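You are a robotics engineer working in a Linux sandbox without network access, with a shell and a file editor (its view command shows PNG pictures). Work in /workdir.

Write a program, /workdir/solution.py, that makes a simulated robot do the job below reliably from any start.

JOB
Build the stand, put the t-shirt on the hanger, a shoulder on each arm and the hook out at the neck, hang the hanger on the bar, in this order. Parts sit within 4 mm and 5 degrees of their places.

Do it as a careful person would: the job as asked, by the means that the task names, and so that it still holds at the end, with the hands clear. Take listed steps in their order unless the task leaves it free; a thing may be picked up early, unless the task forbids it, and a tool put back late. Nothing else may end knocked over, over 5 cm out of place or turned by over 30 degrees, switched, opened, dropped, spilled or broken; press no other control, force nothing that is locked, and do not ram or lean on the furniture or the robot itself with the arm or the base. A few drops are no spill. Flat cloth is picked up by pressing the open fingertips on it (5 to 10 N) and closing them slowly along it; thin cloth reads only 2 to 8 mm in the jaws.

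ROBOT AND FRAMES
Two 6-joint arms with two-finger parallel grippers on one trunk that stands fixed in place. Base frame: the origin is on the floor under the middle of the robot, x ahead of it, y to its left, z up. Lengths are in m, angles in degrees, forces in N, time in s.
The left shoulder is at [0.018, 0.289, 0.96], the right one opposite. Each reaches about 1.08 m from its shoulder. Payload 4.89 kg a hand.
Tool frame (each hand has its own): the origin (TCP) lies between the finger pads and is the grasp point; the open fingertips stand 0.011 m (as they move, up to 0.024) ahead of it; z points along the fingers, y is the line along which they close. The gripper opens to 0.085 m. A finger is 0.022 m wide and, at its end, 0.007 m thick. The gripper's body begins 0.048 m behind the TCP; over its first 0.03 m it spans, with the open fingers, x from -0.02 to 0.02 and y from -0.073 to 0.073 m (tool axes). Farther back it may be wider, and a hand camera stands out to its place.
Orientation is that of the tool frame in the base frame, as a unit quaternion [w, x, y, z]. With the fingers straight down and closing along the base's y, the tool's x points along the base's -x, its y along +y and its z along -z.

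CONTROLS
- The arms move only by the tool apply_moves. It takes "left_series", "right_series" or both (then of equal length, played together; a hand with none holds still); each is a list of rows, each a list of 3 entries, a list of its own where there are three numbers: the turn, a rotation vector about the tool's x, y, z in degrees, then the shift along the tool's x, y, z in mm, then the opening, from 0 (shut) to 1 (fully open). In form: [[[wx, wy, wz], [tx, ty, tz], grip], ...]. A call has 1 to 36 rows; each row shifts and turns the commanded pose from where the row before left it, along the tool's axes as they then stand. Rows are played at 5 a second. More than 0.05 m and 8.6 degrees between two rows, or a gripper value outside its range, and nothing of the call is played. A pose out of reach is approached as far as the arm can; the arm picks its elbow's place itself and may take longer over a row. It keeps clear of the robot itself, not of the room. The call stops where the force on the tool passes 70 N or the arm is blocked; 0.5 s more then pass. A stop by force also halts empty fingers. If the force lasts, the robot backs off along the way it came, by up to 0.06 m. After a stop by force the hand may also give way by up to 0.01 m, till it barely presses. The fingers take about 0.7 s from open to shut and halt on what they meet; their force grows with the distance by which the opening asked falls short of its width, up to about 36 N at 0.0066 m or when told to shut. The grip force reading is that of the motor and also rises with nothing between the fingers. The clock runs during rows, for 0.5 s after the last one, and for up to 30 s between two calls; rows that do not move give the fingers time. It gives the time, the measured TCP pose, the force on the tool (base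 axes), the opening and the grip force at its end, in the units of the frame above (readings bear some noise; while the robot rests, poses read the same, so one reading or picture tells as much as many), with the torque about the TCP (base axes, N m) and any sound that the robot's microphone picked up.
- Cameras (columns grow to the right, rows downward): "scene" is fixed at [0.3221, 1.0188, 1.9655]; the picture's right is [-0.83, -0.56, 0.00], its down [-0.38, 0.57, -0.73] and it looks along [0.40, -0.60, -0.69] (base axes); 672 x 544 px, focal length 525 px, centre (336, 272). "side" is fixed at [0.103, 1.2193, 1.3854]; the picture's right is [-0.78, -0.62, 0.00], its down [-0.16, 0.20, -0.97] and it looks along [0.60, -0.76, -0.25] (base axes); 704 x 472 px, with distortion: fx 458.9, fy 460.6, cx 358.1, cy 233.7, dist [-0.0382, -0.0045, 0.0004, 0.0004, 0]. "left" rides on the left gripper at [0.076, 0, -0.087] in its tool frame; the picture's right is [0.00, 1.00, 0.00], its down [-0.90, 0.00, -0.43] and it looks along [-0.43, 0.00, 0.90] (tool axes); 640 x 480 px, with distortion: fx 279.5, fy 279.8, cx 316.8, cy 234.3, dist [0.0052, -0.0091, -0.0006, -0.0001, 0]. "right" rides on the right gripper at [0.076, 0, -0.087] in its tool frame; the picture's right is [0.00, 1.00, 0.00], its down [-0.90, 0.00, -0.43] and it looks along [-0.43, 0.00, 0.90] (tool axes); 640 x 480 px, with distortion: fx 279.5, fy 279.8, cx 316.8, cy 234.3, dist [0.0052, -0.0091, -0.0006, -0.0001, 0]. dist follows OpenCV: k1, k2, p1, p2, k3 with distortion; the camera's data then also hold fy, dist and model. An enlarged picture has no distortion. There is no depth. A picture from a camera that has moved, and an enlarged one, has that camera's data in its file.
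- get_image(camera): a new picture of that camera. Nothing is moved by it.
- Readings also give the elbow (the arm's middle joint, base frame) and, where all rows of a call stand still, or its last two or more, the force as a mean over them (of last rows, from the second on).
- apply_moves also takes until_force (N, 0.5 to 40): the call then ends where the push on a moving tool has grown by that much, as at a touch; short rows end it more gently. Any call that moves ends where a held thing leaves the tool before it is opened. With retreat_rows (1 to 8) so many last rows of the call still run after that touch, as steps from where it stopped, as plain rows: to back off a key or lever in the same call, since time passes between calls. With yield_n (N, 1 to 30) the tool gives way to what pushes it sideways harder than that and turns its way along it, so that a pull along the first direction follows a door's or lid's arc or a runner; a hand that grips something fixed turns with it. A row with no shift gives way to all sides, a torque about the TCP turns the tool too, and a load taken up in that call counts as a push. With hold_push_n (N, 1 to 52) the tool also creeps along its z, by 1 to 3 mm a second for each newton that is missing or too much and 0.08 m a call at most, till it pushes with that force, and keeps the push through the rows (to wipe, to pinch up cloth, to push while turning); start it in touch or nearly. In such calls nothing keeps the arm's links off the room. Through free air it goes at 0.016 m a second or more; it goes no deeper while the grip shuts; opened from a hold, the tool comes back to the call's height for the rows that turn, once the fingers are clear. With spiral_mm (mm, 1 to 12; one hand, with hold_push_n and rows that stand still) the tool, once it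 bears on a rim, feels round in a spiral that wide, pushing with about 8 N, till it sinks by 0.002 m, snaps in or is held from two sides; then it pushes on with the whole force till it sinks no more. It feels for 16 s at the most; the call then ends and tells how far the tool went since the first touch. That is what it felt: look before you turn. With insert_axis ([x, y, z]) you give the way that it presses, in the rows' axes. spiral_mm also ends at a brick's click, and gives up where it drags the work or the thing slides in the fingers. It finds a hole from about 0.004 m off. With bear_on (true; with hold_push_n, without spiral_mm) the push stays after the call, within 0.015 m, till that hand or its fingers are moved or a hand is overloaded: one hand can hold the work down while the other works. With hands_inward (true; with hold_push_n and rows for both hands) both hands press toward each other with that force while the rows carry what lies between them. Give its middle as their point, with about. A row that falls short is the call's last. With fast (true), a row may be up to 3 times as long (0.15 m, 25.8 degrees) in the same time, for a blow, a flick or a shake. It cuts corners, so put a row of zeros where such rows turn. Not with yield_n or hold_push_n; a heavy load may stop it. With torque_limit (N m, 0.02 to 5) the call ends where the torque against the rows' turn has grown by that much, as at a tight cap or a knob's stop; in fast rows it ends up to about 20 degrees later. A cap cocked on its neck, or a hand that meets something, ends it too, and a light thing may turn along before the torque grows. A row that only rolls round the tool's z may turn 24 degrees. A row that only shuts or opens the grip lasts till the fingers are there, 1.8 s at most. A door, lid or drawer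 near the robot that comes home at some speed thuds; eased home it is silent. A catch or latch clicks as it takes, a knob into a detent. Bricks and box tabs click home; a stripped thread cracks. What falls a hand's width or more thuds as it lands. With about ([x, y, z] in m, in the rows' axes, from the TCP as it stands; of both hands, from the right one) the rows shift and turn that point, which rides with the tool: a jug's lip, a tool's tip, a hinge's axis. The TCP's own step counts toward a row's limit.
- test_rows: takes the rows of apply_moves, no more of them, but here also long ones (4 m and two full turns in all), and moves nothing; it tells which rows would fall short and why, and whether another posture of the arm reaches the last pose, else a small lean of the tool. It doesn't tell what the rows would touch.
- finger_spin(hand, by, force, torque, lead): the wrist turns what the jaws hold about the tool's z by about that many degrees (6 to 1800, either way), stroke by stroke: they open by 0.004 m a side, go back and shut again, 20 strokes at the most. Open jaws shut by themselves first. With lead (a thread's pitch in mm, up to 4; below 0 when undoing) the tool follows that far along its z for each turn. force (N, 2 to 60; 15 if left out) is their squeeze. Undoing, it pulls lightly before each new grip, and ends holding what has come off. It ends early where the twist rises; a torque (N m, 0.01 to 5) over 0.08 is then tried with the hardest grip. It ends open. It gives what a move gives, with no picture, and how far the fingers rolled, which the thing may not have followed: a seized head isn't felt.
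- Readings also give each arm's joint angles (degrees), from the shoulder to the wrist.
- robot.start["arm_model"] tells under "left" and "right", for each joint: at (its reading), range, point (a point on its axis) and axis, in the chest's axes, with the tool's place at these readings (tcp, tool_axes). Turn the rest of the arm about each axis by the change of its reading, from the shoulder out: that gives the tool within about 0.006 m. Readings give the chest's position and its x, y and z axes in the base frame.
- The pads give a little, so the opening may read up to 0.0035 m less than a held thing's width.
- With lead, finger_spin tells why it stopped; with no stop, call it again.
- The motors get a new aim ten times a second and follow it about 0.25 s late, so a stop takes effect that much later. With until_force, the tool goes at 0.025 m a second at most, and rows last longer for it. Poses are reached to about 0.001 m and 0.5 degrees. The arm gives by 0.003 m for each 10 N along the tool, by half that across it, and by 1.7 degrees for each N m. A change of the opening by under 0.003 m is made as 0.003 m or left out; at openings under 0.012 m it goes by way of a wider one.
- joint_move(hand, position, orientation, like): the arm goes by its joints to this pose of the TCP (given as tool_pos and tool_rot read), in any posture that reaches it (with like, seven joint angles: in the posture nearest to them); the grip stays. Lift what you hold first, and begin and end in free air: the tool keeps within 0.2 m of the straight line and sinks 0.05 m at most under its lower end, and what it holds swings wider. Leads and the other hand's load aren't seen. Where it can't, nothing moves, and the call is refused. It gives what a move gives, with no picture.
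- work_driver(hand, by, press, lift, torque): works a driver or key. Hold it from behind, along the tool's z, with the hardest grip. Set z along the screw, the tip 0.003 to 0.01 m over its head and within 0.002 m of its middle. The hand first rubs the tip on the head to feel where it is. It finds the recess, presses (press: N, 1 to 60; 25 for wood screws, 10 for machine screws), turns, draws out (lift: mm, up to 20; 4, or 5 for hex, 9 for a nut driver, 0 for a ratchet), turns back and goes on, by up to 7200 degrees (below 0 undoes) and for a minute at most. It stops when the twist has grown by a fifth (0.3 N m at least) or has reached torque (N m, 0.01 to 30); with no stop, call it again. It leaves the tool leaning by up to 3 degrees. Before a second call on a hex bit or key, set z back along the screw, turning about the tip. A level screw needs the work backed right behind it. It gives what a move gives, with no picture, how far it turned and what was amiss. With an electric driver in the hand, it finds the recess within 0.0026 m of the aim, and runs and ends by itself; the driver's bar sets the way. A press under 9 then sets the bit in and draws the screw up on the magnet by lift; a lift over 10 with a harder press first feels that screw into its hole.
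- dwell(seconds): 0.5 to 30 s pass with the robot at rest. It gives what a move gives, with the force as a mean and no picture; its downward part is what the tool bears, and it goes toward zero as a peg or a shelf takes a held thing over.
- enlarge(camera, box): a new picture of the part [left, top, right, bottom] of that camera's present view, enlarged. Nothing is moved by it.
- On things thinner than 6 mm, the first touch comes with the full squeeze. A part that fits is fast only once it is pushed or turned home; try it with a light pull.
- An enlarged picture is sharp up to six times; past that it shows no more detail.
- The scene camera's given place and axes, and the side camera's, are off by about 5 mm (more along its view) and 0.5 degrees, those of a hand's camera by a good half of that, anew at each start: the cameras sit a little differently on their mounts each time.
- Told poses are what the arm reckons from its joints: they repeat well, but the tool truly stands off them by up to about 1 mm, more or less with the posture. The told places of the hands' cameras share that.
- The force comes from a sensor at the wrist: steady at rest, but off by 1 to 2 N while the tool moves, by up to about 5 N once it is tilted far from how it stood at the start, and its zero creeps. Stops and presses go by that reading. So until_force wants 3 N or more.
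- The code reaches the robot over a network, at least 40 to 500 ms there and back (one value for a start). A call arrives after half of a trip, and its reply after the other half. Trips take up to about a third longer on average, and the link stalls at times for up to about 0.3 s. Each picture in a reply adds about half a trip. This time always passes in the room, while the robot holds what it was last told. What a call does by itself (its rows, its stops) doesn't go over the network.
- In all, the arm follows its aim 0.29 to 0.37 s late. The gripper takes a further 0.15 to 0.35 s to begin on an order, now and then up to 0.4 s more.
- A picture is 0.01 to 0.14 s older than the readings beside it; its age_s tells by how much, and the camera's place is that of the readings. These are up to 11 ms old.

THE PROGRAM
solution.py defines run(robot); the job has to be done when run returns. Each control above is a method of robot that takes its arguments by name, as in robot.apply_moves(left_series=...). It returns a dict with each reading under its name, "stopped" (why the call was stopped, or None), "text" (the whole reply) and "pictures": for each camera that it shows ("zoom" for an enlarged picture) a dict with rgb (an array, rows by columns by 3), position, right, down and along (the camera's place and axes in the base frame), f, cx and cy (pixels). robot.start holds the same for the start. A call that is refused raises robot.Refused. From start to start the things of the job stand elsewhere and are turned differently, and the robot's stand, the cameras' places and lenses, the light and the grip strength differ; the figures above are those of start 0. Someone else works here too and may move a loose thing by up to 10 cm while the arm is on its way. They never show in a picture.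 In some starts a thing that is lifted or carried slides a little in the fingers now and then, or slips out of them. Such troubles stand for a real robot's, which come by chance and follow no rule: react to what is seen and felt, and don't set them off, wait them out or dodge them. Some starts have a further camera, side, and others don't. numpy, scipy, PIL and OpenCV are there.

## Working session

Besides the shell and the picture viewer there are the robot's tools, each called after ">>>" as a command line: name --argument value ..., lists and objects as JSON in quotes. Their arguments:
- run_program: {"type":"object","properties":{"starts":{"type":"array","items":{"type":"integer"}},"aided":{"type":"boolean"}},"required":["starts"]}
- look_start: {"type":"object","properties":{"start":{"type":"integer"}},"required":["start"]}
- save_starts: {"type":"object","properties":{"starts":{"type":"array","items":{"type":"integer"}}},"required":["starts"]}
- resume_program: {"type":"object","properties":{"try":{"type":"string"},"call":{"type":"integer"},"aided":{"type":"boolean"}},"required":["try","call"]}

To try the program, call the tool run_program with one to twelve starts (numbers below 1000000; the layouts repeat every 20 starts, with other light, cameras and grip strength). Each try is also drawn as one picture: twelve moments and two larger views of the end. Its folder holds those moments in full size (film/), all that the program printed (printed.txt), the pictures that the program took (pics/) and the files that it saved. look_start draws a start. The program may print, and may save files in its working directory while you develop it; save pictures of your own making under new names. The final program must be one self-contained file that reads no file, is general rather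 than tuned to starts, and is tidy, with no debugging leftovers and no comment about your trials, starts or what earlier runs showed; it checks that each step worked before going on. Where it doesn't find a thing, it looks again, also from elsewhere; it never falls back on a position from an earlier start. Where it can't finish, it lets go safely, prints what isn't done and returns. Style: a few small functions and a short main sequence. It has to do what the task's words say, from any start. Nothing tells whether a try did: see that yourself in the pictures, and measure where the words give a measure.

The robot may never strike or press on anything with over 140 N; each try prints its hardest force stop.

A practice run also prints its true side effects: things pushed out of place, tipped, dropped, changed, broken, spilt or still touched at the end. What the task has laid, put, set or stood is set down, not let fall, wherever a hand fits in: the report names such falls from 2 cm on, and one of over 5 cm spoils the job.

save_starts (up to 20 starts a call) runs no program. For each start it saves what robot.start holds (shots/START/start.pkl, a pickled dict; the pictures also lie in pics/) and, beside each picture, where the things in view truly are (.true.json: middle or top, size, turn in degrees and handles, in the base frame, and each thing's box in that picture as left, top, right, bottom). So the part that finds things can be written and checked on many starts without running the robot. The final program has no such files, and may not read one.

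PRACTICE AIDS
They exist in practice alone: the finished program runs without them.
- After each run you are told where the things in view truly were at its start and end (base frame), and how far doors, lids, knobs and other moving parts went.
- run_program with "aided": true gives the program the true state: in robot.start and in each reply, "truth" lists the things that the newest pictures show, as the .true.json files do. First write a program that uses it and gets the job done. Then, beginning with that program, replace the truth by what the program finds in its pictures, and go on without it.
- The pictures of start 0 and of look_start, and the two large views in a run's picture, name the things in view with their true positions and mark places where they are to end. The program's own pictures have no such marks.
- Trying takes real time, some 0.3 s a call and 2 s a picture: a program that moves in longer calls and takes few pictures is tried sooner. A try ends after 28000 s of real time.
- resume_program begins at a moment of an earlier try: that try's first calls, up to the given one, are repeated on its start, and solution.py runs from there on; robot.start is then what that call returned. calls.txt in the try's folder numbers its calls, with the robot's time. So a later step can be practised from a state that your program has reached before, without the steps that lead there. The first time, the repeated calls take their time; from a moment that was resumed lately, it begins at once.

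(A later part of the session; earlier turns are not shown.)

```bash
cd /workdir; cat exp/full1.py; cat /tmp/dry.sh; cat final.sh build.sh; diff -r dev/src_045 src | head -400
```

```text
T0=time.time(); CAP=103*60
class Late(Exception): pass
def shirt(rig): return (truth(rig,'t-shirt') or [None])[0]
def tell(rig,m):
    s=shirt(rig); h=truth(rig,'hanger'); extra=''; T=rig.pose('right'); hand='left' if rig.held['left'] else 'right'
    if rig.held[hand]:
        H=held_pose(rig,hand); R=H[:3,:3]
        extra=f" tcp [{mm((T[:3,3]-H[:3,3])@R)}] FL {rig.force('left')@R}"
        if h: extra+=f" hanger [{mm((h[0]['centre']-placed(H,MID['hanger']))@R)}] tilt {h[0]['tilt']} dyaw {wrap(h[0]['yaw']-yaw_of(-R[:,0])):.0f}"
        if s: extra+=f" neckH [{mm((s['neck']-H[:3,3])@R)}] sl {[mm((c-H[:3,3])@R) for c in np.array(s['own_corners'][2:])]}"
    note(rig,f"{m} gaps {rig.gap('left')} {rig.gap('right')} neckR [{s and mm((s['neck']-T[:3,3])@T[:3,:3])}]{extra}")
def snap(rig,name,*cams):
    if 'DRY' in globals(): return print(f'<{name} {rig.now["clock"]:.0f}>',end=' ')
    for c in cams:
        far='side' if 'side' in rig.robot.start['pictures'] else 'scene'
        keep(rig,f"{rig.now['clock']:04.0f}_{name}_{c}",zoom_on(rig,far,rig.pose('right')[:3,3]+[0.03,0.05,-0.15],0.8) if c=='far' else rig.picture(c))
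    tell(rig,name)
def after(name,*cams):
    f=globals()[name]
    def g(rig,*a,**k):
        if time.time()-T0>CAP+(420 if name in('steer','true_up','hang_up') else -1200 if name in ('hoist_sleeve','pinch_collar','lay_down','put_sleeve_down') else 0): raise Late
        r=f(rig,*a,**k)
        if isinstance(r,(bool,np.bool_)): FITS.append(f'-> {r}')
        snap(rig,name,*cams); return r
    globals()[name]=g
for name,*cams in (('build_stand','scene'),('hoist_sleeve',),('pinch_collar','right'),('lay_down','right'),('fetch_hanger',),('square_grip',),('stretch','right','far'),('free_tip',),('thread','far'),
                   ('lift_shirt','far'),('pass_hanger',),('centre_shirt','far'),('put_sleeve_down','far'),('put_hanger_back','far'),('steer',),('true_up','scene'),('hang_up','scene')): after(name,*cams)
_bs=build_stand
def state(rig): note(rig,'state '+' '.join(f"{t['name'].split()[-1]}[{mm(t['centre'])}]y{t.get('yaw',0):.0f}t{t.get('tilt')}" for t in rig.now.get('truth',[]) if t['centre'][2]>1.1 or t['name']=='rail base'))
def build_stand(rig): _bs(rig); state(rig)
_le=lead
def lead(rig,stances,**how):
    r=_le(rig,stances,**how); note(rig,f"  lead {r}/{len(stances)} tension {tension(rig):.1f} gap {rig.gap('right')}"); return r
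_si=sleeve_in
def sleeve_in(pics,near):
    rig=RIG[0]; s=shirt(rig)
    for k,q in enumerate(pics): keep(rig,f"{rig.now['clock']:04.0f}_heap{k}",q)
    tip=_si(pics,near); note(rig,f"sleeve {tip} err [{s and mm(tip-s['corners'][0])}]"); return tip
_li=lip_in; SEEN=[]
def lip_in(pic,spots):
    rig=RIG[0]; keep(rig,f"{rig.now['clock']:04.0f}_neck",pic); s=_li(pic,spots); SEEN.append(s)
    if shirt(rig): N=np.array(shirt(rig)['neck'])-NECK_LEVEL; FITS.append(f'({yaw_of(N):.0f},{np.linalg.norm(N[:2])*1000:.0f},{N[2]*1000:.0f})')
    return s
_fn=find_neck
def find_neck(rig):
    if time.time()-T0>CAP-1200: raise Late
    SEEN.clear(); m=_fn(rig); err=''
    if m is not None:
        err=f"az {yaw_of(m-NECK_LEVEL):.0f}"
        if shirt(rig): N=np.array(shirt(rig)['neck']); err+=f" err [{mm((m-N)@turn(Z,yaw_of(N-NECK_LEVEL)+122))}]"
    note(rig,f"neck {err or 'none'} {np.array(SEEN)[:,np.sum(SEEN,0).argmax()].round(2)}"); return m
def changed(name,hand):
    f=globals()[name]
    def g(rig):
        a=rig.held[hand].pose; f(rig); D=np.linalg.inv(a)@rig.held[hand].pose
        tell(rig,f"{name} [{mm(D[:3,3],1)}] {np.degrees(Rotation.from_matrix(D[:3,:3]).as_rotvec()).round(1)}")
    globals()[name]=g
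changed('measure_hook','right'); changed('measure_hanger','left')
_no=neck_offset
def neck_offset(pic,H):
    rig=RIG[0]; keep(rig,f"{rig.now['clock']:04.0f}_z",dict(pic,H=H)); s=shirt(rig)
    r=_no(pic,H); note(rig,f"off {r:.3f} true {s and round((s['neck']-H[:3,3])@H[:3,0],3)} edge {sleeve_edge(pic,H):.3f}"); return r
_pl0=post_lean
def post_lean(rig,hand):
    if time.time()-T0>CAP+420: raise Late
    r=_pl0(rig,hand); note(rig,f"post {hand} {mm(r,1)}"); return r
_run=run
def run(robot):
    np.set_printoptions(precision=2)
    try: _run(robot)
    except Late: note(RIG[0],'!! LATE')
    state(RIG[0])
dry() { m=$1; shift; MODE=$m N=${N:-330} python3 dev/fake.py "$@" | sed -f /tmp/F.sed | sed -E -f /tmp/G.sed; }
#!/bin/bash
cd /workdir; cat src/[a-y]_*.py > solution.py; python3 -m py_compile solution.py
#!/bin/bash
# usage: build.sh exp.py  -> solution.py = src/*.py + exp
cd /workdir; cat src/[a-y]_*.py > solution.py; echo >> solution.py; echo >> solution.py; cat "$@" >> solution.py; python3 -m py_compile solution.py
diff -r dev/src_045/c_cam.py src/c_cam.py
30,41d29
< def rays(pic, pixels):
<     pixels = np.asarray(pixels, float)
<     flat = cv2.undistortPoints(pixels.reshape(-1, 1, 2) + 0.5, *lens_of(pic)).reshape(-1, 2)
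<     d = np.column_stack([flat, np.ones(len(flat))]) @ axes_of(pic)
<     return (d / np.linalg.norm(d, axis=1, keepdims=True)).reshape(pixels.shape[:-1] + (3,))
< 
< 
< def on_level(pic, pixels, z):
<     d = rays(pic, pixels)
<     return pic['position'] + d * ((z - pic['position'][2]) / d[..., 2:])
< 
< 
diff -r dev/src_045/f_see.py src/f_see.py
55,56c55,56
<         rays_ = points - self.eye
<         hits = self.eye + rays_ * (self.corner[2] - self.eye[2]) / rays_[..., 2:]
---
>         rays = points - self.eye
>         hits = self.eye + rays * (self.corner[2] - self.eye[2]) / rays[..., 2:]
70c70
<             score = cv2.filter2D(self.share[colour], -1, kernel, borderType=cv2.BORDER_CONSTANT)
---
>             score = cv2.filter2D(self.share[colour], -1, kernel, borderType=cv2.BORDER_REPLICATE)
diff -r dev/src_045/i_stand.py src/i_stand.py
19a20,21
> POST_FOOT = [rod(-0.03, 0, 0.0143), rod(0.04, 0, 0.008)]
> POST_TOP = ENDS['bar'] + [rod(0, -0.043, 0.0125), rod(0.031, 0.016, 0.0104)]
23a26
> HOOK_OFF, BAR_OFF = 2.2, 0.0018  # how far these may be off before they are set right
59,60c62,63
< def plans(rig, joint, server):
<     """(ease, hand, part, part pose, grip) of the ways to get a part into the server's hand."""
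---
> def plans(rig, joint, server, parts):
>     """(ease, hand, part, part pose, grip) of the ways to get one of the parts into the server's hand."""
63c66
<         for part in sorted((p for p in rig.loose if p.kind == joint.kind), key=lambda p: -p.middle[1] * (1 if p.kind == 'tube' else SIDE[hand])):
---
>         for part in sorted(parts, key=lambda p: -p.middle[1] * (1 if p.kind == 'tube' else SIDE[hand])):
73,77c76,81
<     seen, last = [], []
<     for attempt in range(11):
<         ease, *plan = easiest(plans(rig, joint, server))
<         unseen = [part for part in rig.loose if part.kind == joint.kind and part not in seen]
<         if not ease and not unseen:
---
>     seen = []
>     for attempt in range(10):
>         parts = [part for part in rig.loose if part.kind == joint.kind]
>         unseen = [part for part in parts if part not in seen]
>         hope, *plan = easiest(plans(rig, joint, server, parts))
>         if not hope and not unseen:
82c86
<         hand, part = plan[:2] if ease else (HANDS[int(unseen[0].middle[1] < 0)], unseen[0])
---
>         hand, sought = plan[:2] if hope else (HANDS[int(unseen[0].middle[1] < 0)], unseen[0])
84,89c88,94
<         if not ease or part not in last or np.linalg.norm(part.middle - looked) > 0.025:
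<             looked, last = part.middle, inspect(rig, hand, part)
<             seen += last
<         elif pick(rig, *plan) and part.score != ROUGH:
<             return hand
<         else:
---
>         seen += (found := inspect(rig, hand, sought))
>         ease, *plan = easiest(plans(rig, joint, server, [part for part in found if np.linalg.norm(part.middle - sought.middle) < 0.025]))
>         if ease > hope / 10:
>             hand, part = plan[:2]
>             park(rig, OTHER[hand])
>             if pick(rig, *plan) and part.score != ROUGH:
>                 return hand
327c332
< def aim_hook(rig, hand):
---
> def aim_hook(rig, leeway, hand):
337c342
<     if turned := abs(off) > 2.2:
---
>     if turned := abs(off) > HOOK_OFF * leeway:
350,364c355,370
< def measure_rail(rig, allowed=0.003):
<     """The bar's pose, and how far it stands ahead of the sockets, if that is more than allowed."""
<     B = rail(rig)
<     views = [(distance, yaw, lean, 0, 25) for distance, lean, yaw in product((0.2, 0.26, 0.35), (140, 130, 120), varied(rig, -35, -45, -25, -55))]
<     pic = look_at(rig, 'left', placed(B, 0.09 * Y), 0.28, views)
<     score, B = edge_fit(pic, B, [rod(y * Y, (y + 0.035) * Y, 0.008) for y in np.linspace(-0.04, 0.135, 6)], [0.05 * B[:3, 0]], [6 * Z])
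<     if score < 0.2:
<         raise Failed('the bar is not seen where it should be')
<     lean = (np.linalg.inv(rail(rig)) @ B)[0, 3]
<     return B, lean if abs(lean) > allowed else 0
< 
< 
< def hold_upright(rig, B, lean):
<     """The posts have play in their joints: takes the bar in the left hand and draws it over the sockets. Returns its pose there."""
<     poses = [B @ frame(-x * X) for x in (0, lean + np.sign(lean) * SPRING_BACK, lean)]
---
> def post_lean(rig, hand):
>     """How far ahead of its socket a post's top stands. The camera is held alike for both, so that its errors cancel."""
>     top, foot = on_post(rig, hand, BAR_JOINT.seat), on_post(rig, hand, SOCKET_TOP)
>     views = [(0.24, yaw * SIDE[hand], lean, roll * SIDE[hand], 20) for lean, roll, yaw in product((82, 90), (40, 55), varied(rig, -52, -45))]
>     high = look_at(rig, hand, top, 0.2, views)
>     travel(rig, hand, shifted(rig.pose(hand), foot - top + 0.045 * Z))
>     low = zoom_on(rig, hand, foot, 0.16)
>     off = (locate([high], frame(top), POST_TOP, [0.04, 0.008, 0.004], f'top of the {hand} post')
>            - locate([low], frame(foot), POST_FOOT, [0.01, 0.01, 0.004], f'foot of the {hand} post'))[:3, 3]
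>     across = np.cross(top - high['position'], Z)
>     return (off @ across) / (rail(rig)[:3, 0] @ across)
> 
> 
> def hold_upright(rig, lean):
>     """The posts have play in their joints: takes the bar in the left hand and draws it over the sockets."""
>     poses = [rail(rig) @ frame(x * X) for x in (lean, -np.sign(lean) * SPRING_BACK, 0)]
367d372
<     return poses[-1]
370c375,381
< def straighten(rig, allowed):
---
> def release_bar(rig):
>     """Lets go of the bar when whatever hangs on it has stopped swinging."""
>     rig.call('dwell', seconds=5)
>     back_off(rig, 'left')
> 
> 
> def straighten(rig, leeway):
372,376c383,387
<     B, lean = measure_rail(rig, allowed)
<     if lean:
<         hold_upright(rig, B, lean)
<         back_off(rig, 'left')
<     return bool(lean)
---
>     lean = (post_lean(rig, 'right') + post_lean(rig, 'left')) / 2
>     if leaning := abs(lean) > BAR_OFF * leeway:
>         hold_upright(rig, lean)
>         release_bar(rig)
>     return leaning
379,381c390,392
< def true_up(rig):
<     """Goes over the hooks and the posts till all of them are found right."""
<     for allowed in np.linspace(0.0022, 0.004, 10):
---
> def true_up(rig, least_leeway=1.35):
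>     """Goes over the hooks and the posts till all of them are found right. Setting one upsets the others, so the leeway grows."""
>     for leeway in np.linspace(least_leeway, 1.75, 10):
383c394
<         for step, argument in ((aim_hook, 'right'), (aim_hook, 'left'), (straighten, allowed)):
---
>         for step, *args in ((aim_hook, 'right'), (aim_hook, 'left'), (straighten,)):
385c396
<                 doubt |= step(rig, argument)
---
>                 doubt |= step(rig, leeway, *args)
420c431
<         true_up(rig)
---
>         true_up(rig, 1)
diff -r dev/src_045/j_shirt.py src/j_shirt.py
120c120
<     Tells whether they hold a single layer."""
---
>     Tells whether they hold a single layer. Two layers mean that the collar is curled over; then it is drawn out straight."""
127c127,129
<     let_go(rig, 'right', -0.12 * T[:3, 2])
---
>     if has_cloth(rig, 'right'):
>         rig.go('right', tool(NECK_LEVEL + 0.12 * heading(yaw_of(neck - NECK_LEVEL) + 30) - 0.025 * Z, 85, 90, -22), step=0.02)
>     back_off(rig, 'right', 0.12)
diff -r dev/src_045/k_hanger.py src/k_hanger.py
252c252
<     retry(rig, open_neck, 5)
---
>     retry(rig, open_neck, 4)
265c265
<     retry(rig, insert_hanger, 3)
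---
>     retry(rig, insert_hanger, 2)
281c281,282
<     B = retry(rig, lambda rig, attempt: hold_upright(rig, *measure_rail(rig)), 2)
---
>     B, lean = rail(rig), retry(rig, lambda rig, attempt: post_lean(rig, 'left'), 3)
>     hold_upright(rig, lean if abs(lean) > 3 * BAR_OFF else 0)
292c293
<     back_off(rig, 'left')
---
>     release_bar(rig)
```

```bash
cd /workdir; cat src/a_core.py src/i_stand.py
```

```text
"""Builds the clothes stand, puts the t-shirt on the hanger and hangs the hanger on the bar."""
from contextlib import contextmanager, suppress
from itertools import chain as iter_chain, product

import numpy as np
import cv2
from scipy import ndimage
from scipy.spatial.distance import cdist
from scipy.spatial.transform import Rotation

HANDS = ('left', 'right')
OTHER = {'left': 'right', 'right': 'left'}
SIDE = {'left': 1, 'right': -1}
X, Y, Z = np.eye(3)
SPAN = 0.085


class Failed(Exception):
    """A step did not work."""


def unit(v):
    return np.asarray(v, float) / np.linalg.norm(v)


def turn(axis, degrees):
    return Rotation.from_rotvec(unit(axis) * np.radians(degrees)).as_matrix()


def frame(p, R=np.eye(3)):
    T = np.eye(4)
    T[:3, :3], T[:3, 3] = R, p
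    return T


def aim(p, along, camera_side):
    """Tool pose at p with the fingers along `along` and the camera toward `camera_side`."""
    z = unit(along)
    y = unit(np.cross(z, camera_side))
    return frame(p, np.column_stack([np.cross(y, z), y, z]))


def tool(p, yaw=0.0, lean=0.0, roll=0.0):
    """Tool pose: fingers down, leaned by `lean` toward the heading `yaw`, rolled about themselves."""
    return frame(p, turn(Z, yaw) @ turn(Y, 180 - lean) @ turn(Z, roll))


def shifted(T, d):
    return frame(T[:3, 3] + d, T[:3, :3])


def heading(degrees):
    return np.array([np.cos(np.radians(degrees)), np.sin(np.radians(degrees)), 0.0])


def yaw_of(v):
    return float(np.degrees(np.arctan2(v[1], v[0])))


def wrap(degrees, period=360):
    return (degrees + period / 2) % period - period / 2


def angle_between(A, B):
    return float(np.degrees(Rotation.from_matrix(A[:3, :3].T @ B[:3, :3]).magnitude()))


def blend(A, B, s):
    w = Rotation.from_matrix(A[:3, :3].T @ B[:3, :3]).as_rotvec()
    return frame(A[:3, 3] + s * (B[:3, 3] - A[:3, 3]), A[:3, :3] @ Rotation.from_rotvec(w * s).as_matrix())


def steps_between(A, B, step, swing):
    return max(1, int(np.ceil(max(np.linalg.norm(B[:3, 3] - A[:3, 3]) / step, angle_between(A, B) / swing))))


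def choose(options, rate, trouble):
    """The first option that rates well, else the best one that is possible at all."""
    best, top = None, 0
    for option in options:
        score = rate(option)
        if score >= 0.7:
            return option
        if score > top:
            best, top = option, score
    if not top:
        raise Failed(trouble)
    return best


def retry(rig, step, times):
    for attempt in range(times - 1):
        try:
            return step(rig, attempt)
        except Failed as trouble:
            print(f'{trouble}; trying again')
    return step(rig, times - 1)


def rows_of(start, poses, grip):
    rows = []
    for k, T in enumerate(poses):
        D = np.linalg.inv(start) @ T
        rows.append([np.degrees(Rotation.from_matrix(D[:3, :3]).as_rotvec()).tolist(), (D[:3, 3] * 1000).tolist(),
                     float(grip[k] if np.ndim(grip) else grip)])
        start = T
    return rows


class Rig:
    """The robot, its last readings and what it knows of the things round it."""

    def __init__(self, robot):
        self.robot = robot
        self.now = dict(robot.start)
        self.fixed = {}
        self.loose = []
        self.misses = []
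        self.snaps = 0
        self.held = dict.fromkeys(HANDS)
        self.sockets = {}
        self.sleeve = self.hanger_rest = None
        self.random = np.random.default_rng(0)
        self.mounts = {h: np.zeros(3) for h in HANDS}
        self.grip = dict.fromkeys(HANDS, 1.0)

    def call(self, name, **args):
        try:
            reply = getattr(self.robot, name)(**args)
        except self.robot.Refused as refusal:
            raise Failed(f'the robot refused {name}: {refusal}') from None
        self.now.update(reply)
        self.snaps += 'snap' in reply['text']
        return reply

    def pose(self, hand):
        w, x, y, z = self.now[hand + '_tool_rot']
        return frame(self.now[hand + '_tool_pos'], Rotation.from_quat([x, y, z, w]).as_matrix())

    def gap(self, hand):
        return self.now[hand + '_finger_gap']

    def force(self, hand):
        return np.array(self.now[hand + '_force'])

    def torque(self, hand):
        return np.array(self.now[hand + '_torque'])

    def joints(self, hand):
        return np.delete(np.array(self.now[hand + '_joint angles']), 2)

    def play(self, paths, grips=None, **options):
        """Plays equally long lists of poses; returns why it was stopped, or None."""
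        self.grip.update(grips or {})
        rows = {h: rows_of(self.pose(h), path, self.grip[h]) for h, path in paths.items()}
        for h in paths:
            self.grip[h] = rows[h][-1][2]
        count = len(next(iter(rows.values())))
        for k in range(0, count, 36):
            reply = self.call('apply_moves', **{h + '_series': r[k:k + 36] for h, r in rows.items()}, **options)
            if reply['stopped']:
                return reply['stopped']
        return None

    def move(self, step=0.04, swing=8.0, rest=0, grips=None, options=None, **goals):
        """Straight moves through one pose or a list of poses for each hand named."""
        goals = {h: (g if isinstance(g, list) else [g]) for h, g in goals.items()}
        at = {h: self.pose(h) for h in goals}
        paths = {h: [] for h in goals}
        for k in range(len(next(iter(goals.values())))):
            n = max(steps_between(at[h], goals[h][k], step, swing) for h in goals)
            for h in goals:
                paths[h] += [blend(at[h], goals[h][k], (i + 1) / n) for i in range(n)]
                at[h] = goals[h][k]
        for h in goals:
            paths[h] += [at[h]] * rest
        return self.play(paths, grips, **(options or {}))

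    def go(self, hand, goal, **args):
        return self.move(**{hand: goal}, **args)

    def jaws(self, hand, opening, rows=3):
        self.play({hand: [self.pose(hand)] * rows}, {hand: opening})
        return self.gap(hand)

    def picture(self, camera, box=None):
        """A picture, with the camera's place corrected and a mask of what the robot doesn't hide."""
        if box is None:
            pic = self.call('get_image', camera=camera)['pictures'][camera]
        else:
            pic = self.call('enlarge', camera=camera, box=[int(v) for v in box])['pictures']['zoom']
        pic = {key: np.array(value) if isinstance(value, list) else value for key, value in pic.items()}
        balls = [arm_balls(h, self.joints(h), self.gap(h), NOTHING) for h in HANDS if h != camera]
        if camera in HANDS:
            pic['position'] = pic['position'] + self.pose(camera)[:3, :3] @ self.mounts[camera]
            balls.append(carried(self.pose(camera), np.vstack([HAND_BALLS[[2, 5, 6, 7]], finger_balls(self.gap(camera))])))
        return dict(pic, clear=clear_of(pic, np.vstack(balls)))


# ---------------------------------------------------------------- building the stand

class Joint:
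    """Where a part goes on a post: the heights of the mouth that it enters and of its seat, and the mouth's shape."""

    def __init__(self, kind, mouth, seat, shape):
        self.kind, self.mouth, self.seat, self.shape = kind, mouth, seat, shape


TUBE_END = [rod(-0.04, 0, 0.008)]
JOINTS = [Joint('tube', SOCKET_TOP, 0.732, [rod(0, 0.0001, 0.00845), rod(-0.03, 0, 0.0143)]),
          Joint('joiner', 1.067, 1.032, TUBE_END),
          Joint('tube', 1.108, 1.073, [rod(0, 0.0001, 0.00845), rod(-0.04, 0, 0.0125)]),
          Joint('hook', 1.408, 1.108, TUBE_END),
          Joint('head', 1.408, 1.372, TUBE_END)]
BAR_JOINT = Joint('bar', 1.444, 1.415, [rod(-0.029, 0, 0.004), rod(-0.05, -0.029, 0.0125)])
KNOB_JOINT = Joint('knob', 1.444, 1.431, [rod(-0.013, 0, 0.004), rod(-0.029, -0.013, 0.0135), rod(-0.013, -0.029, 0.0135)])
POST_FOOT = [rod(-0.03, 0, 0.0143), rod(0.04, 0, 0.008)]
POST_TOP = ENDS['bar'] + [rod(0, -0.043, 0.0125), rod(0.031, 0.016, 0.0104)]
HOVER, BAR_HEIGHT = 0.035, 1.424
GIVE = 0.0005  # how far a level hand gives for each N
BAR_GIVE = 0.008  # how far the bar's far eye gives in the grip for each N m
SPRING_BACK = 0.015  # how far the posts bend at the top before their joints give
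HOOK_OFF, BAR_OFF = 2.2, 0.0018  # how far these may be off before they are set right
PECKS = [0 * X] + [0.002 * heading(a) for a in (0, 180, 60, 240, 120, 300)]


def on_post(rig, hand, height):
    return np.r_[rig.sockets[hand][:2], height]


def seatings(rig, hand, joint, G):
    """(ease, pose at the mouth) of the ways in which a hand can seat a part that it holds by grip G."""
    room = Room(rig, hand, gap=0.045, load=NOTHING, beside=NOTHING, without=[hand, 'bar'])
    mouth = on_post(rig, hand, joint.mouth)
    if joint.kind in ROUND:
        yaws = [outward(hand, mouth) - SIDE[hand] * yaw for yaw in (0, -12, 12, -25, 25, -40, 40)]
    else:
        yaws = [yaw_of(rig.sockets[hand] - rig.sockets[OTHER[hand]])]
    for yaw in yaws:
        P = frame(mouth - (0.2 * heading(yaw) if joint is BAR_JOINT else 0), turn(Z, yaw))
        if (ease := room.ease(shifted(P @ G, 0.025 * Z), shifted(P @ G, (joint.seat - joint.mouth) * Z))) > 0:
            yield ease, P


def easiest(ways):
    """The first of (ease, ...) tuples with room to spare, else the easiest; (0,) if there is none."""
    return choose(iter_chain(ways, [(0.0,)]), lambda way: way[0] + 1e-9, '')


def passing(rig, giver, server, joint, G):
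    """The easiest meeting that gives the server a grip for the joint. The server itself passes only the bar, to take it anew."""
    if giver == server:
        wanted = top_grips('bar') if joint is BAR_JOINT else []
    else:
        wanted = (G2 for G2 in side_grips(joint.kind, server) if easiest(seatings(rig, server, joint, G2))[0] > 0.3)
    return easiest(meetings(rig, giver, joint.kind, G, wanted))


def plans(rig, joint, server, parts):
    """(ease, hand, part, part pose, grip) of the ways to get one of the parts into the server's hand."""
    for hand in (server, OTHER[server]):
        onward = {}
        for part in sorted(parts, key=lambda p: -p.middle[1] * (1 if p.kind == 'tube' else SIDE[hand])):
            for ease, P, G in pickups(rig, part, hand):
                key = G.round(3).tobytes()
                if key not in onward:
                    onward[key] = (easiest(seatings(rig, hand, joint, G)) if hand == server else passing(rig, hand, server, joint, G))[0]
                yield min(ease, onward[key] + 0.01 * ease), hand, part, P, G


def fetch(rig, joint, server):
    """Picks up a part for the joint, after a fresh look at it; returns the hand that has it. One that lies badly is moved first."""
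    seen = []
    for attempt in range(10):
        parts = [part for part in rig.loose if part.kind == joint.kind]
        unseen = [part for part in parts if part not in seen]
        hope, *plan = easiest(plans(rig, joint, server, parts))
        if not hope and not unseen:
            pics = survey(rig, attempt)
            if attempt > 1 and joint.kind in FIGURES:
                rig.loose += distinct([part for pic in pics for part in hemmed_in(rig, ground_of(pic), joint.kind)[:1]], 0.06)
            continue
        hand, sought = plan[:2] if hope else (HANDS[int(unseen[0].middle[1] < 0)], unseen[0])
        park(rig, OTHER[hand])
        seen += (found := inspect(rig, hand, sought))
        ease, *plan = easiest(plans(rig, joint, server, [part for part in found if np.linalg.norm(part.middle - sought.middle) < 0.025]))
        if ease > hope / 10:
            hand, part = plan[:2]
            park(rig, OTHER[hand])
            if pick(rig, *plan) and part.score != ROUGH:
                return hand
            set_down(rig, hand)
    raise Failed(f'no {joint.kind} is to be had')


def bring(rig, joint, server):
    """Gets a part into the server's hand, held so that it can be seated; returns its pose at the mouth."""
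    for _ in range(5):
        hand = next((h for h in HANDS if holds(rig, h)), None) or fetch(rig, joint, server)
        G = np.linalg.inv(rig.held[hand].pose)
        ease, *poses = easiest(seatings(rig, hand, joint, G))
        if hand == server and ease:
            return poses[0]
        ease, *poses = passing(rig, hand, server, joint, G)
        if ease:
            hand_over(rig, hand, *poses)
        else:
            set_down(rig, hand)
    raise Failed(f'the {server} hand gets no good hold of the {joint.kind}')


def views_of(rig, hand, point, count):
    """Pictures of a point from different sides: by this hand's camera if it shows the point, and by the other hand's."""
    other, own = OTHER[hand], camera_at(rig, hand, rig.pose(hand))
    pics = [zoom_on(rig, hand, point, 0.15)] if in_view(own, point - 0.025 * Z) and in_view(own, point + 0.025 * Z) else []

    def likeness(way):
        return max([0.62] + [tool(point, *way)[:3, 2] @ unit(point - pic['position']) for pic in pics])

    while len(pics) < count:
        leans = (82, 102) if rig.held[hand].kind in ('head', 'knob') else (65, 80, 102, 52)  # from above, a finger hides these two
        ways = sorted(product(varied(rig, 60, 70, 50, 40, 30, 20, 10) * SIDE[hand], leans), key=likeness)
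        views = [(distance, *way, SIDE[other] * roll, off)
                 for way in ways if likeness(way) < 0.9 for distance, roll, off in product((0.3, 0.4), (0, 45, 90), (25, 12))]
        pics.append(look_at(rig, other, point, 0.19, views))
    return pics


def compare(rig, hand, post, joint, end, views=2):
    """The poses of a post's mouth and of the held part's end above it. Both come from the same pictures, whose errors cancel."""
    mouth, lean = on_post(rig, post, joint.mouth), 0.015 + 0.045 * (joint.mouth - SOCKET_TOP)
    pics = views_of(rig, hand, (mouth + end[:3, 3]) / 2, views)
    dome = SOLIDS['knob'][-1:] if joint is KNOB_JOINT else []
    return (locate(pics, frame(mouth), joint.shape, [lean, lean, 0.004], f'top of the {post} post')[:3, 3],
            locate(pics, end, ENDS[joint.kind], [0.03 if joint is BAR_JOINT else 0.014, 0.014, 0.012], joint.kind, dome))


def forward(T):
    return heading(yaw_of(T[:3, 2]))


@contextmanager
def hovering(rig, hand, P):
    """Brings the held part from the front to just above the pose P, and draws the hand back afterwards."""
    T = shifted(P, HOVER * Z) @ np.linalg.inv(rig.held[hand].pose)
    park(rig, OTHER[hand])
    travel(rig, hand, shifted(T, -0.07 * forward(T)))
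    try:
        if not holds(rig, hand) or rig.go(hand, T, step=0.02):
            raise Failed('the part slipped')
        yield
    finally:
        rig.go(hand, shifted(rig.pose(hand), -0.07 * forward(T)), step=0.025)


def feel_in(place, depth=0.01, force=4, enough=0.62):
    """Pecks round a mouth till the part goes in. `place` moves it by an offset from there and returns its height."""
    for spot in PECKS:
        place(spot + 0.004 * Z, step=0.01)
        if place(spot - depth * Z, step=0.0012, options=dict(until_force=force)) < -enough * depth:
            return spot
        place(spot + 0.004 * Z, step=0.01)
    place(HOVER * Z, step=0.01)
    raise Failed('the part does not go in')


def placer(rig, hand, P):
    G = np.linalg.inv(rig.held[hand].pose)

    def place(offset, **how):
        rig.go(hand, shifted(P, offset) @ G, **how)
        return (rig.pose(hand) @ np.linalg.inv(G))[2, 3] - P[2, 3]

    return place


def slide_home(rig, hand, place, way):
    """Lowers a part along `way` till it bears on its seat, and opens the jaws. A part that binds in the grip then slides home."""
    for force in (6, 14):
        place(way + 0.006 * Z, step=0.004, options=dict(until_force=force))
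        above = place(way - 0.012 * Z, step=0.0012, options=dict(until_force=force)) - way[2]
        if above < 0.005 or not holds(rig, hand):
            break
    if holds(rig, hand) and not -0.006 < above < np.clip(-way[2] - 0.01, 0.02, 0.04):
        place(HOVER * Z, step=0.01)
        raise Failed(f'the {rig.held[hand].kind} finds no seat')
    let_go(rig, hand)


def press_from_above(rig, hand, top):
    """Presses on a knob with the side of the shut fingers, harder each time, till it snaps home."""
    T, snaps = tool(top + 0.011 * Z, yaw_of(rig.pose(hand)[:3, 2]), 90), rig.snaps
    rig.go(hand, shifted(T, 0.015 * Z - 0.07 * T[:3, 2]), rest=2, grips={hand: 0})
    rig.go(hand, shifted(T, 0.015 * Z))
    for force in (40, 55):
        down = shifted(T, -(0.005 + force * GIVE) * Z)
        rig.go(hand, [down] * 4 + [shifted(T, 0.015 * Z)], step=0.003)
        if rig.snaps > snaps:
            break
    rig.go(hand, [shifted(T, 0.02 * Z), shifted(T, 0.02 * Z - 0.07 * T[:3, 2])], step=0.02)


def enter(rig, hand, joint, P):
    """Lines the hovering part up with its mouth and starts it there; returns its pose at the mouth."""
    for look in range(5):
        mouth, end = compare(rig, hand, hand, joint, held_pose(rig, hand))
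        rig.held[hand] = Part(joint.kind, np.linalg.inv(rig.pose(hand)) @ end)
        P = frame(mouth, P[:3, :3])
        place = placer(rig, hand, P)
        place(HOVER * Z, step=0.02)
        if np.linalg.norm((mouth - end[:3, 3])[:2]) < 0.007 and end[2, 2] > np.cos(np.radians(2 + look / 2)):
            park(rig, OTHER[hand])
            spot = feel_in(place, 0.006 if joint is KNOB_JOINT else 0.01, 9 if joint.mouth == SOCKET_TOP else 4)
            if not holds(rig, hand):
                raise Failed(f'the {joint.kind} slipped')
            return shifted(P, spot)
    raise Failed(f'the {joint.kind} does not line up')


def mount(rig, hand, joint):
    """Puts one part on a post."""
    P = bring(rig, joint, hand)
    with hovering(rig, hand, P):
        P = enter(rig, hand, joint, P)
        if joint.mouth == SOCKET_TOP:
            rig.sockets[hand] = np.r_[P[:2, 3], SOCKET_TOP]
        way = on_post(rig, hand, P[2, 3] + joint.seat - joint.mouth) - P[:3, 3]
        slide_home(rig, hand, placer(rig, hand, P), way)
        if joint.kind == 'hook':
            rig.fixed[hand, 'hook'] = Part('hook', shifted(P, way)).balls()
    raise_post(rig, hand, max(rig.fixed[hand][-1, 2], joint.seat + max(b[2] for _, b, _ in SOLIDS[joint.kind])))


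def beside_pin(rig, hand):
    """Whether the post's head is seen to stand off from under the held knob."""
    spot = np.r_[held_pose(rig, hand)[:2, 3], BAR_JOINT.seat]
    shape = [rod(0.012, 0, 0.0135), rod(-0.025, 0, 0.0125)]
    with suppress(Failed):
        head = locate([zoom_on(rig, hand, spot, 0.12)], frame(spot), shape, [0.025, 0.025, 0.002], f'head of the {hand} post')
        return np.linalg.norm((head[:3, 3] - spot)[:2]) > 0.008
    return False


def mount_knob(rig, hand):
    P, snaps = bring(rig, KNOB_JOINT, hand), rig.snaps
    with hovering(rig, hand, P):
        upright = (P - enter(rig, hand, KNOB_JOINT, P))[:3, 3] * [1, 1, 0]
        if np.linalg.norm(upright) > 0.004:
            rig.go(hand, shifted(rig.pose(hand), upright), step=0.003, options=dict(until_force=5))
        rig.go(hand, shifted(rig.pose(hand), -0.04 * Z), step=0.0012, options=dict(until_force=30))
        if rig.snaps == snaps and beside_pin(rig, hand):
            rig.go(hand, shifted(rig.pose(hand), 0.045 * Z), step=0.01)
            raise Failed('the knob went past its pin')
        let_go(rig, hand, 0.015 * Z)
    if rig.snaps == snaps:
        press_from_above(rig, hand, P[:3, 3] + 0.018 * Z)
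    if rig.snaps == snaps:
        print(f'the {hand} knob did not click')
    raise_post(rig, hand, KNOB_JOINT.seat + 0.031)


def bar_between(left, right, up=Z):
    """The pose of the bar whose eyes are in line with two points, with the left eye's foot on the first."""
    along = unit(left - right)
    across = unit(np.cross(up, along))
    return frame(left - 0.2 * along, np.column_stack([along, across, np.cross(along, across)]))


def measure_bar(rig):
    """Finds where along it the left hand holds the bar, and how its eyes are rolled."""
    travel(rig, 'left', frame(MEETING_PLACE + 0.15 * Z, turn(Z, 90)) @ np.linalg.inv(rig.held['left'].pose))
    eye = rig.held['left'].pose @ frame([0.2, 0, 0.008])
    eye = rig.pose('left') @ shifted(eye, -eye[1, 3] * Y)
    pic = zoom_on(rig, 'left', eye[:3, 3], 0.11)
    shape, (along, across, _) = [rod(z, -z, 0.0135) for z in (0.008, -0.008)], eye[:3, :3].T
    for play, rolls in ((0.018, (0, 30, -30, -60, -90, -120)), (0.002, (0,))):
        fits = (edge_fit(pic, eye @ frame(0 * X, turn(X, roll)), shape, [play * along, 0.006 * across], [16 * along]) for roll in rolls)
        _, eye = choose(fits, lambda fit: fit[0], 'the bar is not seen in the hand')
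    rig.held['left'] = Part('bar', np.linalg.inv(rig.pose('left')) @ eye @ frame([-0.2, 0, -0.008]))


def far_eye_placer(rig, near, far):
    """As `placer`, for the bar's right eye over the pin `far`, while its left eye rides on the other pin at `near`."""
    G, free = np.linalg.inv(rig.held['left'].pose), rig.torque('left')

    def place(offset, **how):
        left, right = near + min(offset[2] + 0.01, 0) * Z, far + offset
        rig.go('left', bar_between(right + 0.4 * unit(left - right), right) @ G, swing=0.3, **how)
        borne = (free - rig.torque('left')) @ unit(np.cross(left - right, Z))
        return placed(rig.pose('left') @ np.linalg.inv(G), -0.2 * X)[2] - far[2] + max(borne, 0) * BAR_GIVE

    return place


def mount_bar(rig):
    """Puts the bar's left eye on its pin, then the right one, and lowers the bar."""
    P = bring(rig, BAR_JOINT, 'left')
    measure_bar(rig)
    if not any(seatings(rig, 'left', BAR_JOINT, np.linalg.inv(rig.held['left'].pose))):
        raise Failed('the bar is rolled too far in the hand')
    with hovering(rig, 'left', P @ frame(0.004 * Z, turn(Y, 1.2))):
        bar = held_pose(rig, 'left')
        near, left = compare(rig, 'left', 'left', BAR_JOINT, bar @ frame(0.2 * X), 1)
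        far, right = compare(rig, 'left', 'right', BAR_JOINT, bar @ frame(-0.2 * X))
        bar = bar_between(left[:3, 3], right[:3, 3], bar[:3, 2] + right[:3, 2])
        far += placed(bar, -0.2 * X) - right[:3, 3]
        rig.held['left'] = Part('bar', np.linalg.inv(rig.pose('left')) @ bar)
        place = placer(rig, 'left', bar_between(near, far + 0.016 * Z))
        place(HOVER * Z, step=0.02, swing=1.5)
        near = near + feel_in(place) - 0.01 * Z
        try:
            lower = far_eye_placer(rig, near, far)
            slide_home(rig, 'left', lower, feel_in(lower, 0.007, enough=0.3) + (BAR_JOINT.seat - BAR_JOINT.mouth) * Z)
        except Failed:
            place(HOVER * Z, step=0.01, swing=1.5)
            raise
    rig.fixed['bar'] = chain(*(on_post(rig, h, BAR_HEIGHT) for h in HANDS), 0.02)


def steer(rig, hand, room, grips, poses):
    """Takes a mounted part at the first pose, by one of the grips, and leads it slowly through the others."""
    G = choose(grips, lambda G: room.ease(*(P @ G for P in poses)), f'the part is out of the {hand} hand\'s reach')
    travel(rig, hand, poses[0] @ G @ frame(-0.07 * Z), 0.5)
    rig.go(hand, poses[0] @ G, step=0.02)
    rig.jaws(hand, 0, 1)
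    rig.go(hand, [P @ G for P in poses[1:]], step=0.0025, swing=2, rest=8)


def aim_hook(rig, leeway, hand):
    """Looks at a side hook from above and turns it on its post till it points outward. Tells whether it had to."""
    P = frame(on_post(rig, hand, JOINTS[3].seat + 0.001), turn(Z, yaw_of(rig.sockets[hand] - rig.sockets[OTHER[hand]])))
    views = [(distance, yaw * SIDE[hand], lean, 0, 20)
             for lean, distance, yaw in product((35, 45, 55), (0.26, 0.34), varied(rig, -15, -30, 0, 15, -45))]
    pic = look_at(rig, hand, placed(P, 0.025 * X), 0.15, views)
    score, seen = edge_fit(pic, P @ frame(0 * X, turn(Y, 6)), SOLIDS['hook'] + ENDS['hook'][:1], [0.016 * X, 0.014 * Y], [40 * Z])
    off = wrap(yaw_of(seen[:3, 0]) - yaw_of(P[:3, 0]))
    if score < 0.4:
        raise Failed(f'the {hand} hook is not seen where it should be')
    if turned := abs(off) > HOOK_OFF * leeway:
        room, grips = Room(rig, hand, gap=0.04, without=[hand, (hand, 'hook')]), [shifted(G, -0.002 * Z) for G in side_grips('hook', hand)]
        steer(rig, hand, room, grips, [frame(seen[:3, 3], P[:3, :3] @ turn(Z, yaw)) for yaw in (off, 0)])
        back_off(rig, hand)
    return turned


def rail(rig):
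    """The pose that the bar's middle has on upright posts, with y along the bar."""
    left, right = (on_post(rig, hand, BAR_HEIGHT) for hand in HANDS)
    return frame((left + right) / 2, turn(Z, yaw_of(left - right) - 90))


def post_lean(rig, hand):
    """How far ahead of its socket a post's top stands. The camera is held alike for both, so that its errors cancel."""
    top, foot = on_post(rig, hand, BAR_JOINT.seat), on_post(rig, hand, SOCKET_TOP)
    views = [(0.24, yaw * SIDE[hand], lean, roll * SIDE[hand], 20) for lean, roll, yaw in product((82, 90), (40, 55), varied(rig, -52, -45))]
    high = look_at(rig, hand, top, 0.2, views)
    travel(rig, hand, shifted(rig.pose(hand), foot - top + 0.045 * Z))
    low = zoom_on(rig, hand, foot, 0.16)
    off = (locate([high], frame(top), POST_TOP, [0.04, 0.008, 0.004], f'top of the {hand} post')
           - locate([low], frame(foot), POST_FOOT, [0.01, 0.01, 0.004], f'foot of the {hand} post'))[:3, 3]
    across = np.cross(top - high['position'], Z)
    return (off @ across) / (rail(rig)[:3, 0] @ across)


def hold_upright(rig, lean):
    """The posts have play in their joints: takes the bar in the left hand and draws it over the sockets."""
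    poses = [rail(rig) @ frame(x * X) for x in (lean, -np.sign(lean) * SPRING_BACK, 0)]
    grips = [grip([0, 0.11, 0.0005], yaw, 90, 90) for yaw in (-20, -30, -10)]
    steer(rig, 'left', Room(rig, 'left', gap=0.045, without=['left', 'bar']), grips, poses)


def release_bar(rig):
    """Lets go of the bar when whatever hangs on it has stopped swinging."""
    rig.call('dwell', seconds=5)
    back_off(rig, 'left')


def straighten(rig, leeway):
    """Sets leaning posts upright. Tells whether it had to."""
    lean = (post_lean(rig, 'right') + post_lean(rig, 'left')) / 2
    if leaning := abs(lean) > BAR_OFF * leeway:
        hold_upright(rig, lean)
        release_bar(rig)
    return leaning


def true_up(rig, least_leeway=1.35):
    """Goes over the hooks and the posts till all of them are found right. Setting one upsets the others, so the leeway grows."""
    for leeway in np.linspace(least_leeway, 1.75, 10):
        doubt = False
        for step, *args in ((aim_hook, 'right'), (aim_hook, 'left'), (straighten,)):
            try:
                doubt |= step(rig, leeway, *args)
            except Failed as trouble:
                print(trouble)
                doubt = True
        if not doubt:
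            break
    for hand in HANDS:
        park(rig, hand)
    if doubt:
        raise Failed('the posts or the hooks are not true')


def persist(rig, step, *args):
    """Tries a step up to six times. After a failure it looks over the table anew; a part in hand is taken anew only after three."""
    def once(rig, attempt):
        in_hand = [hand for hand in HANDS if holds(rig, hand)]
        if attempt and (not in_hand or attempt == 2):
            survey(rig, attempt)
        if in_hand and attempt == 3:
            set_down(rig, in_hand[0])
        step(rig, *args)

    retry(rig, once, 6)


def build_stand(rig):
    for hand in HANDS:
        calibrate(rig, hand)
    retry(rig, survey, 3)
    for joint, hand in product(JOINTS, HANDS):
        persist(rig, mount, hand, joint)
    persist(rig, mount_bar)
    for hand in HANDS:
        persist(rig, mount_knob, hand)
    with suppress(Failed):
        true_up(rig, 1)
```

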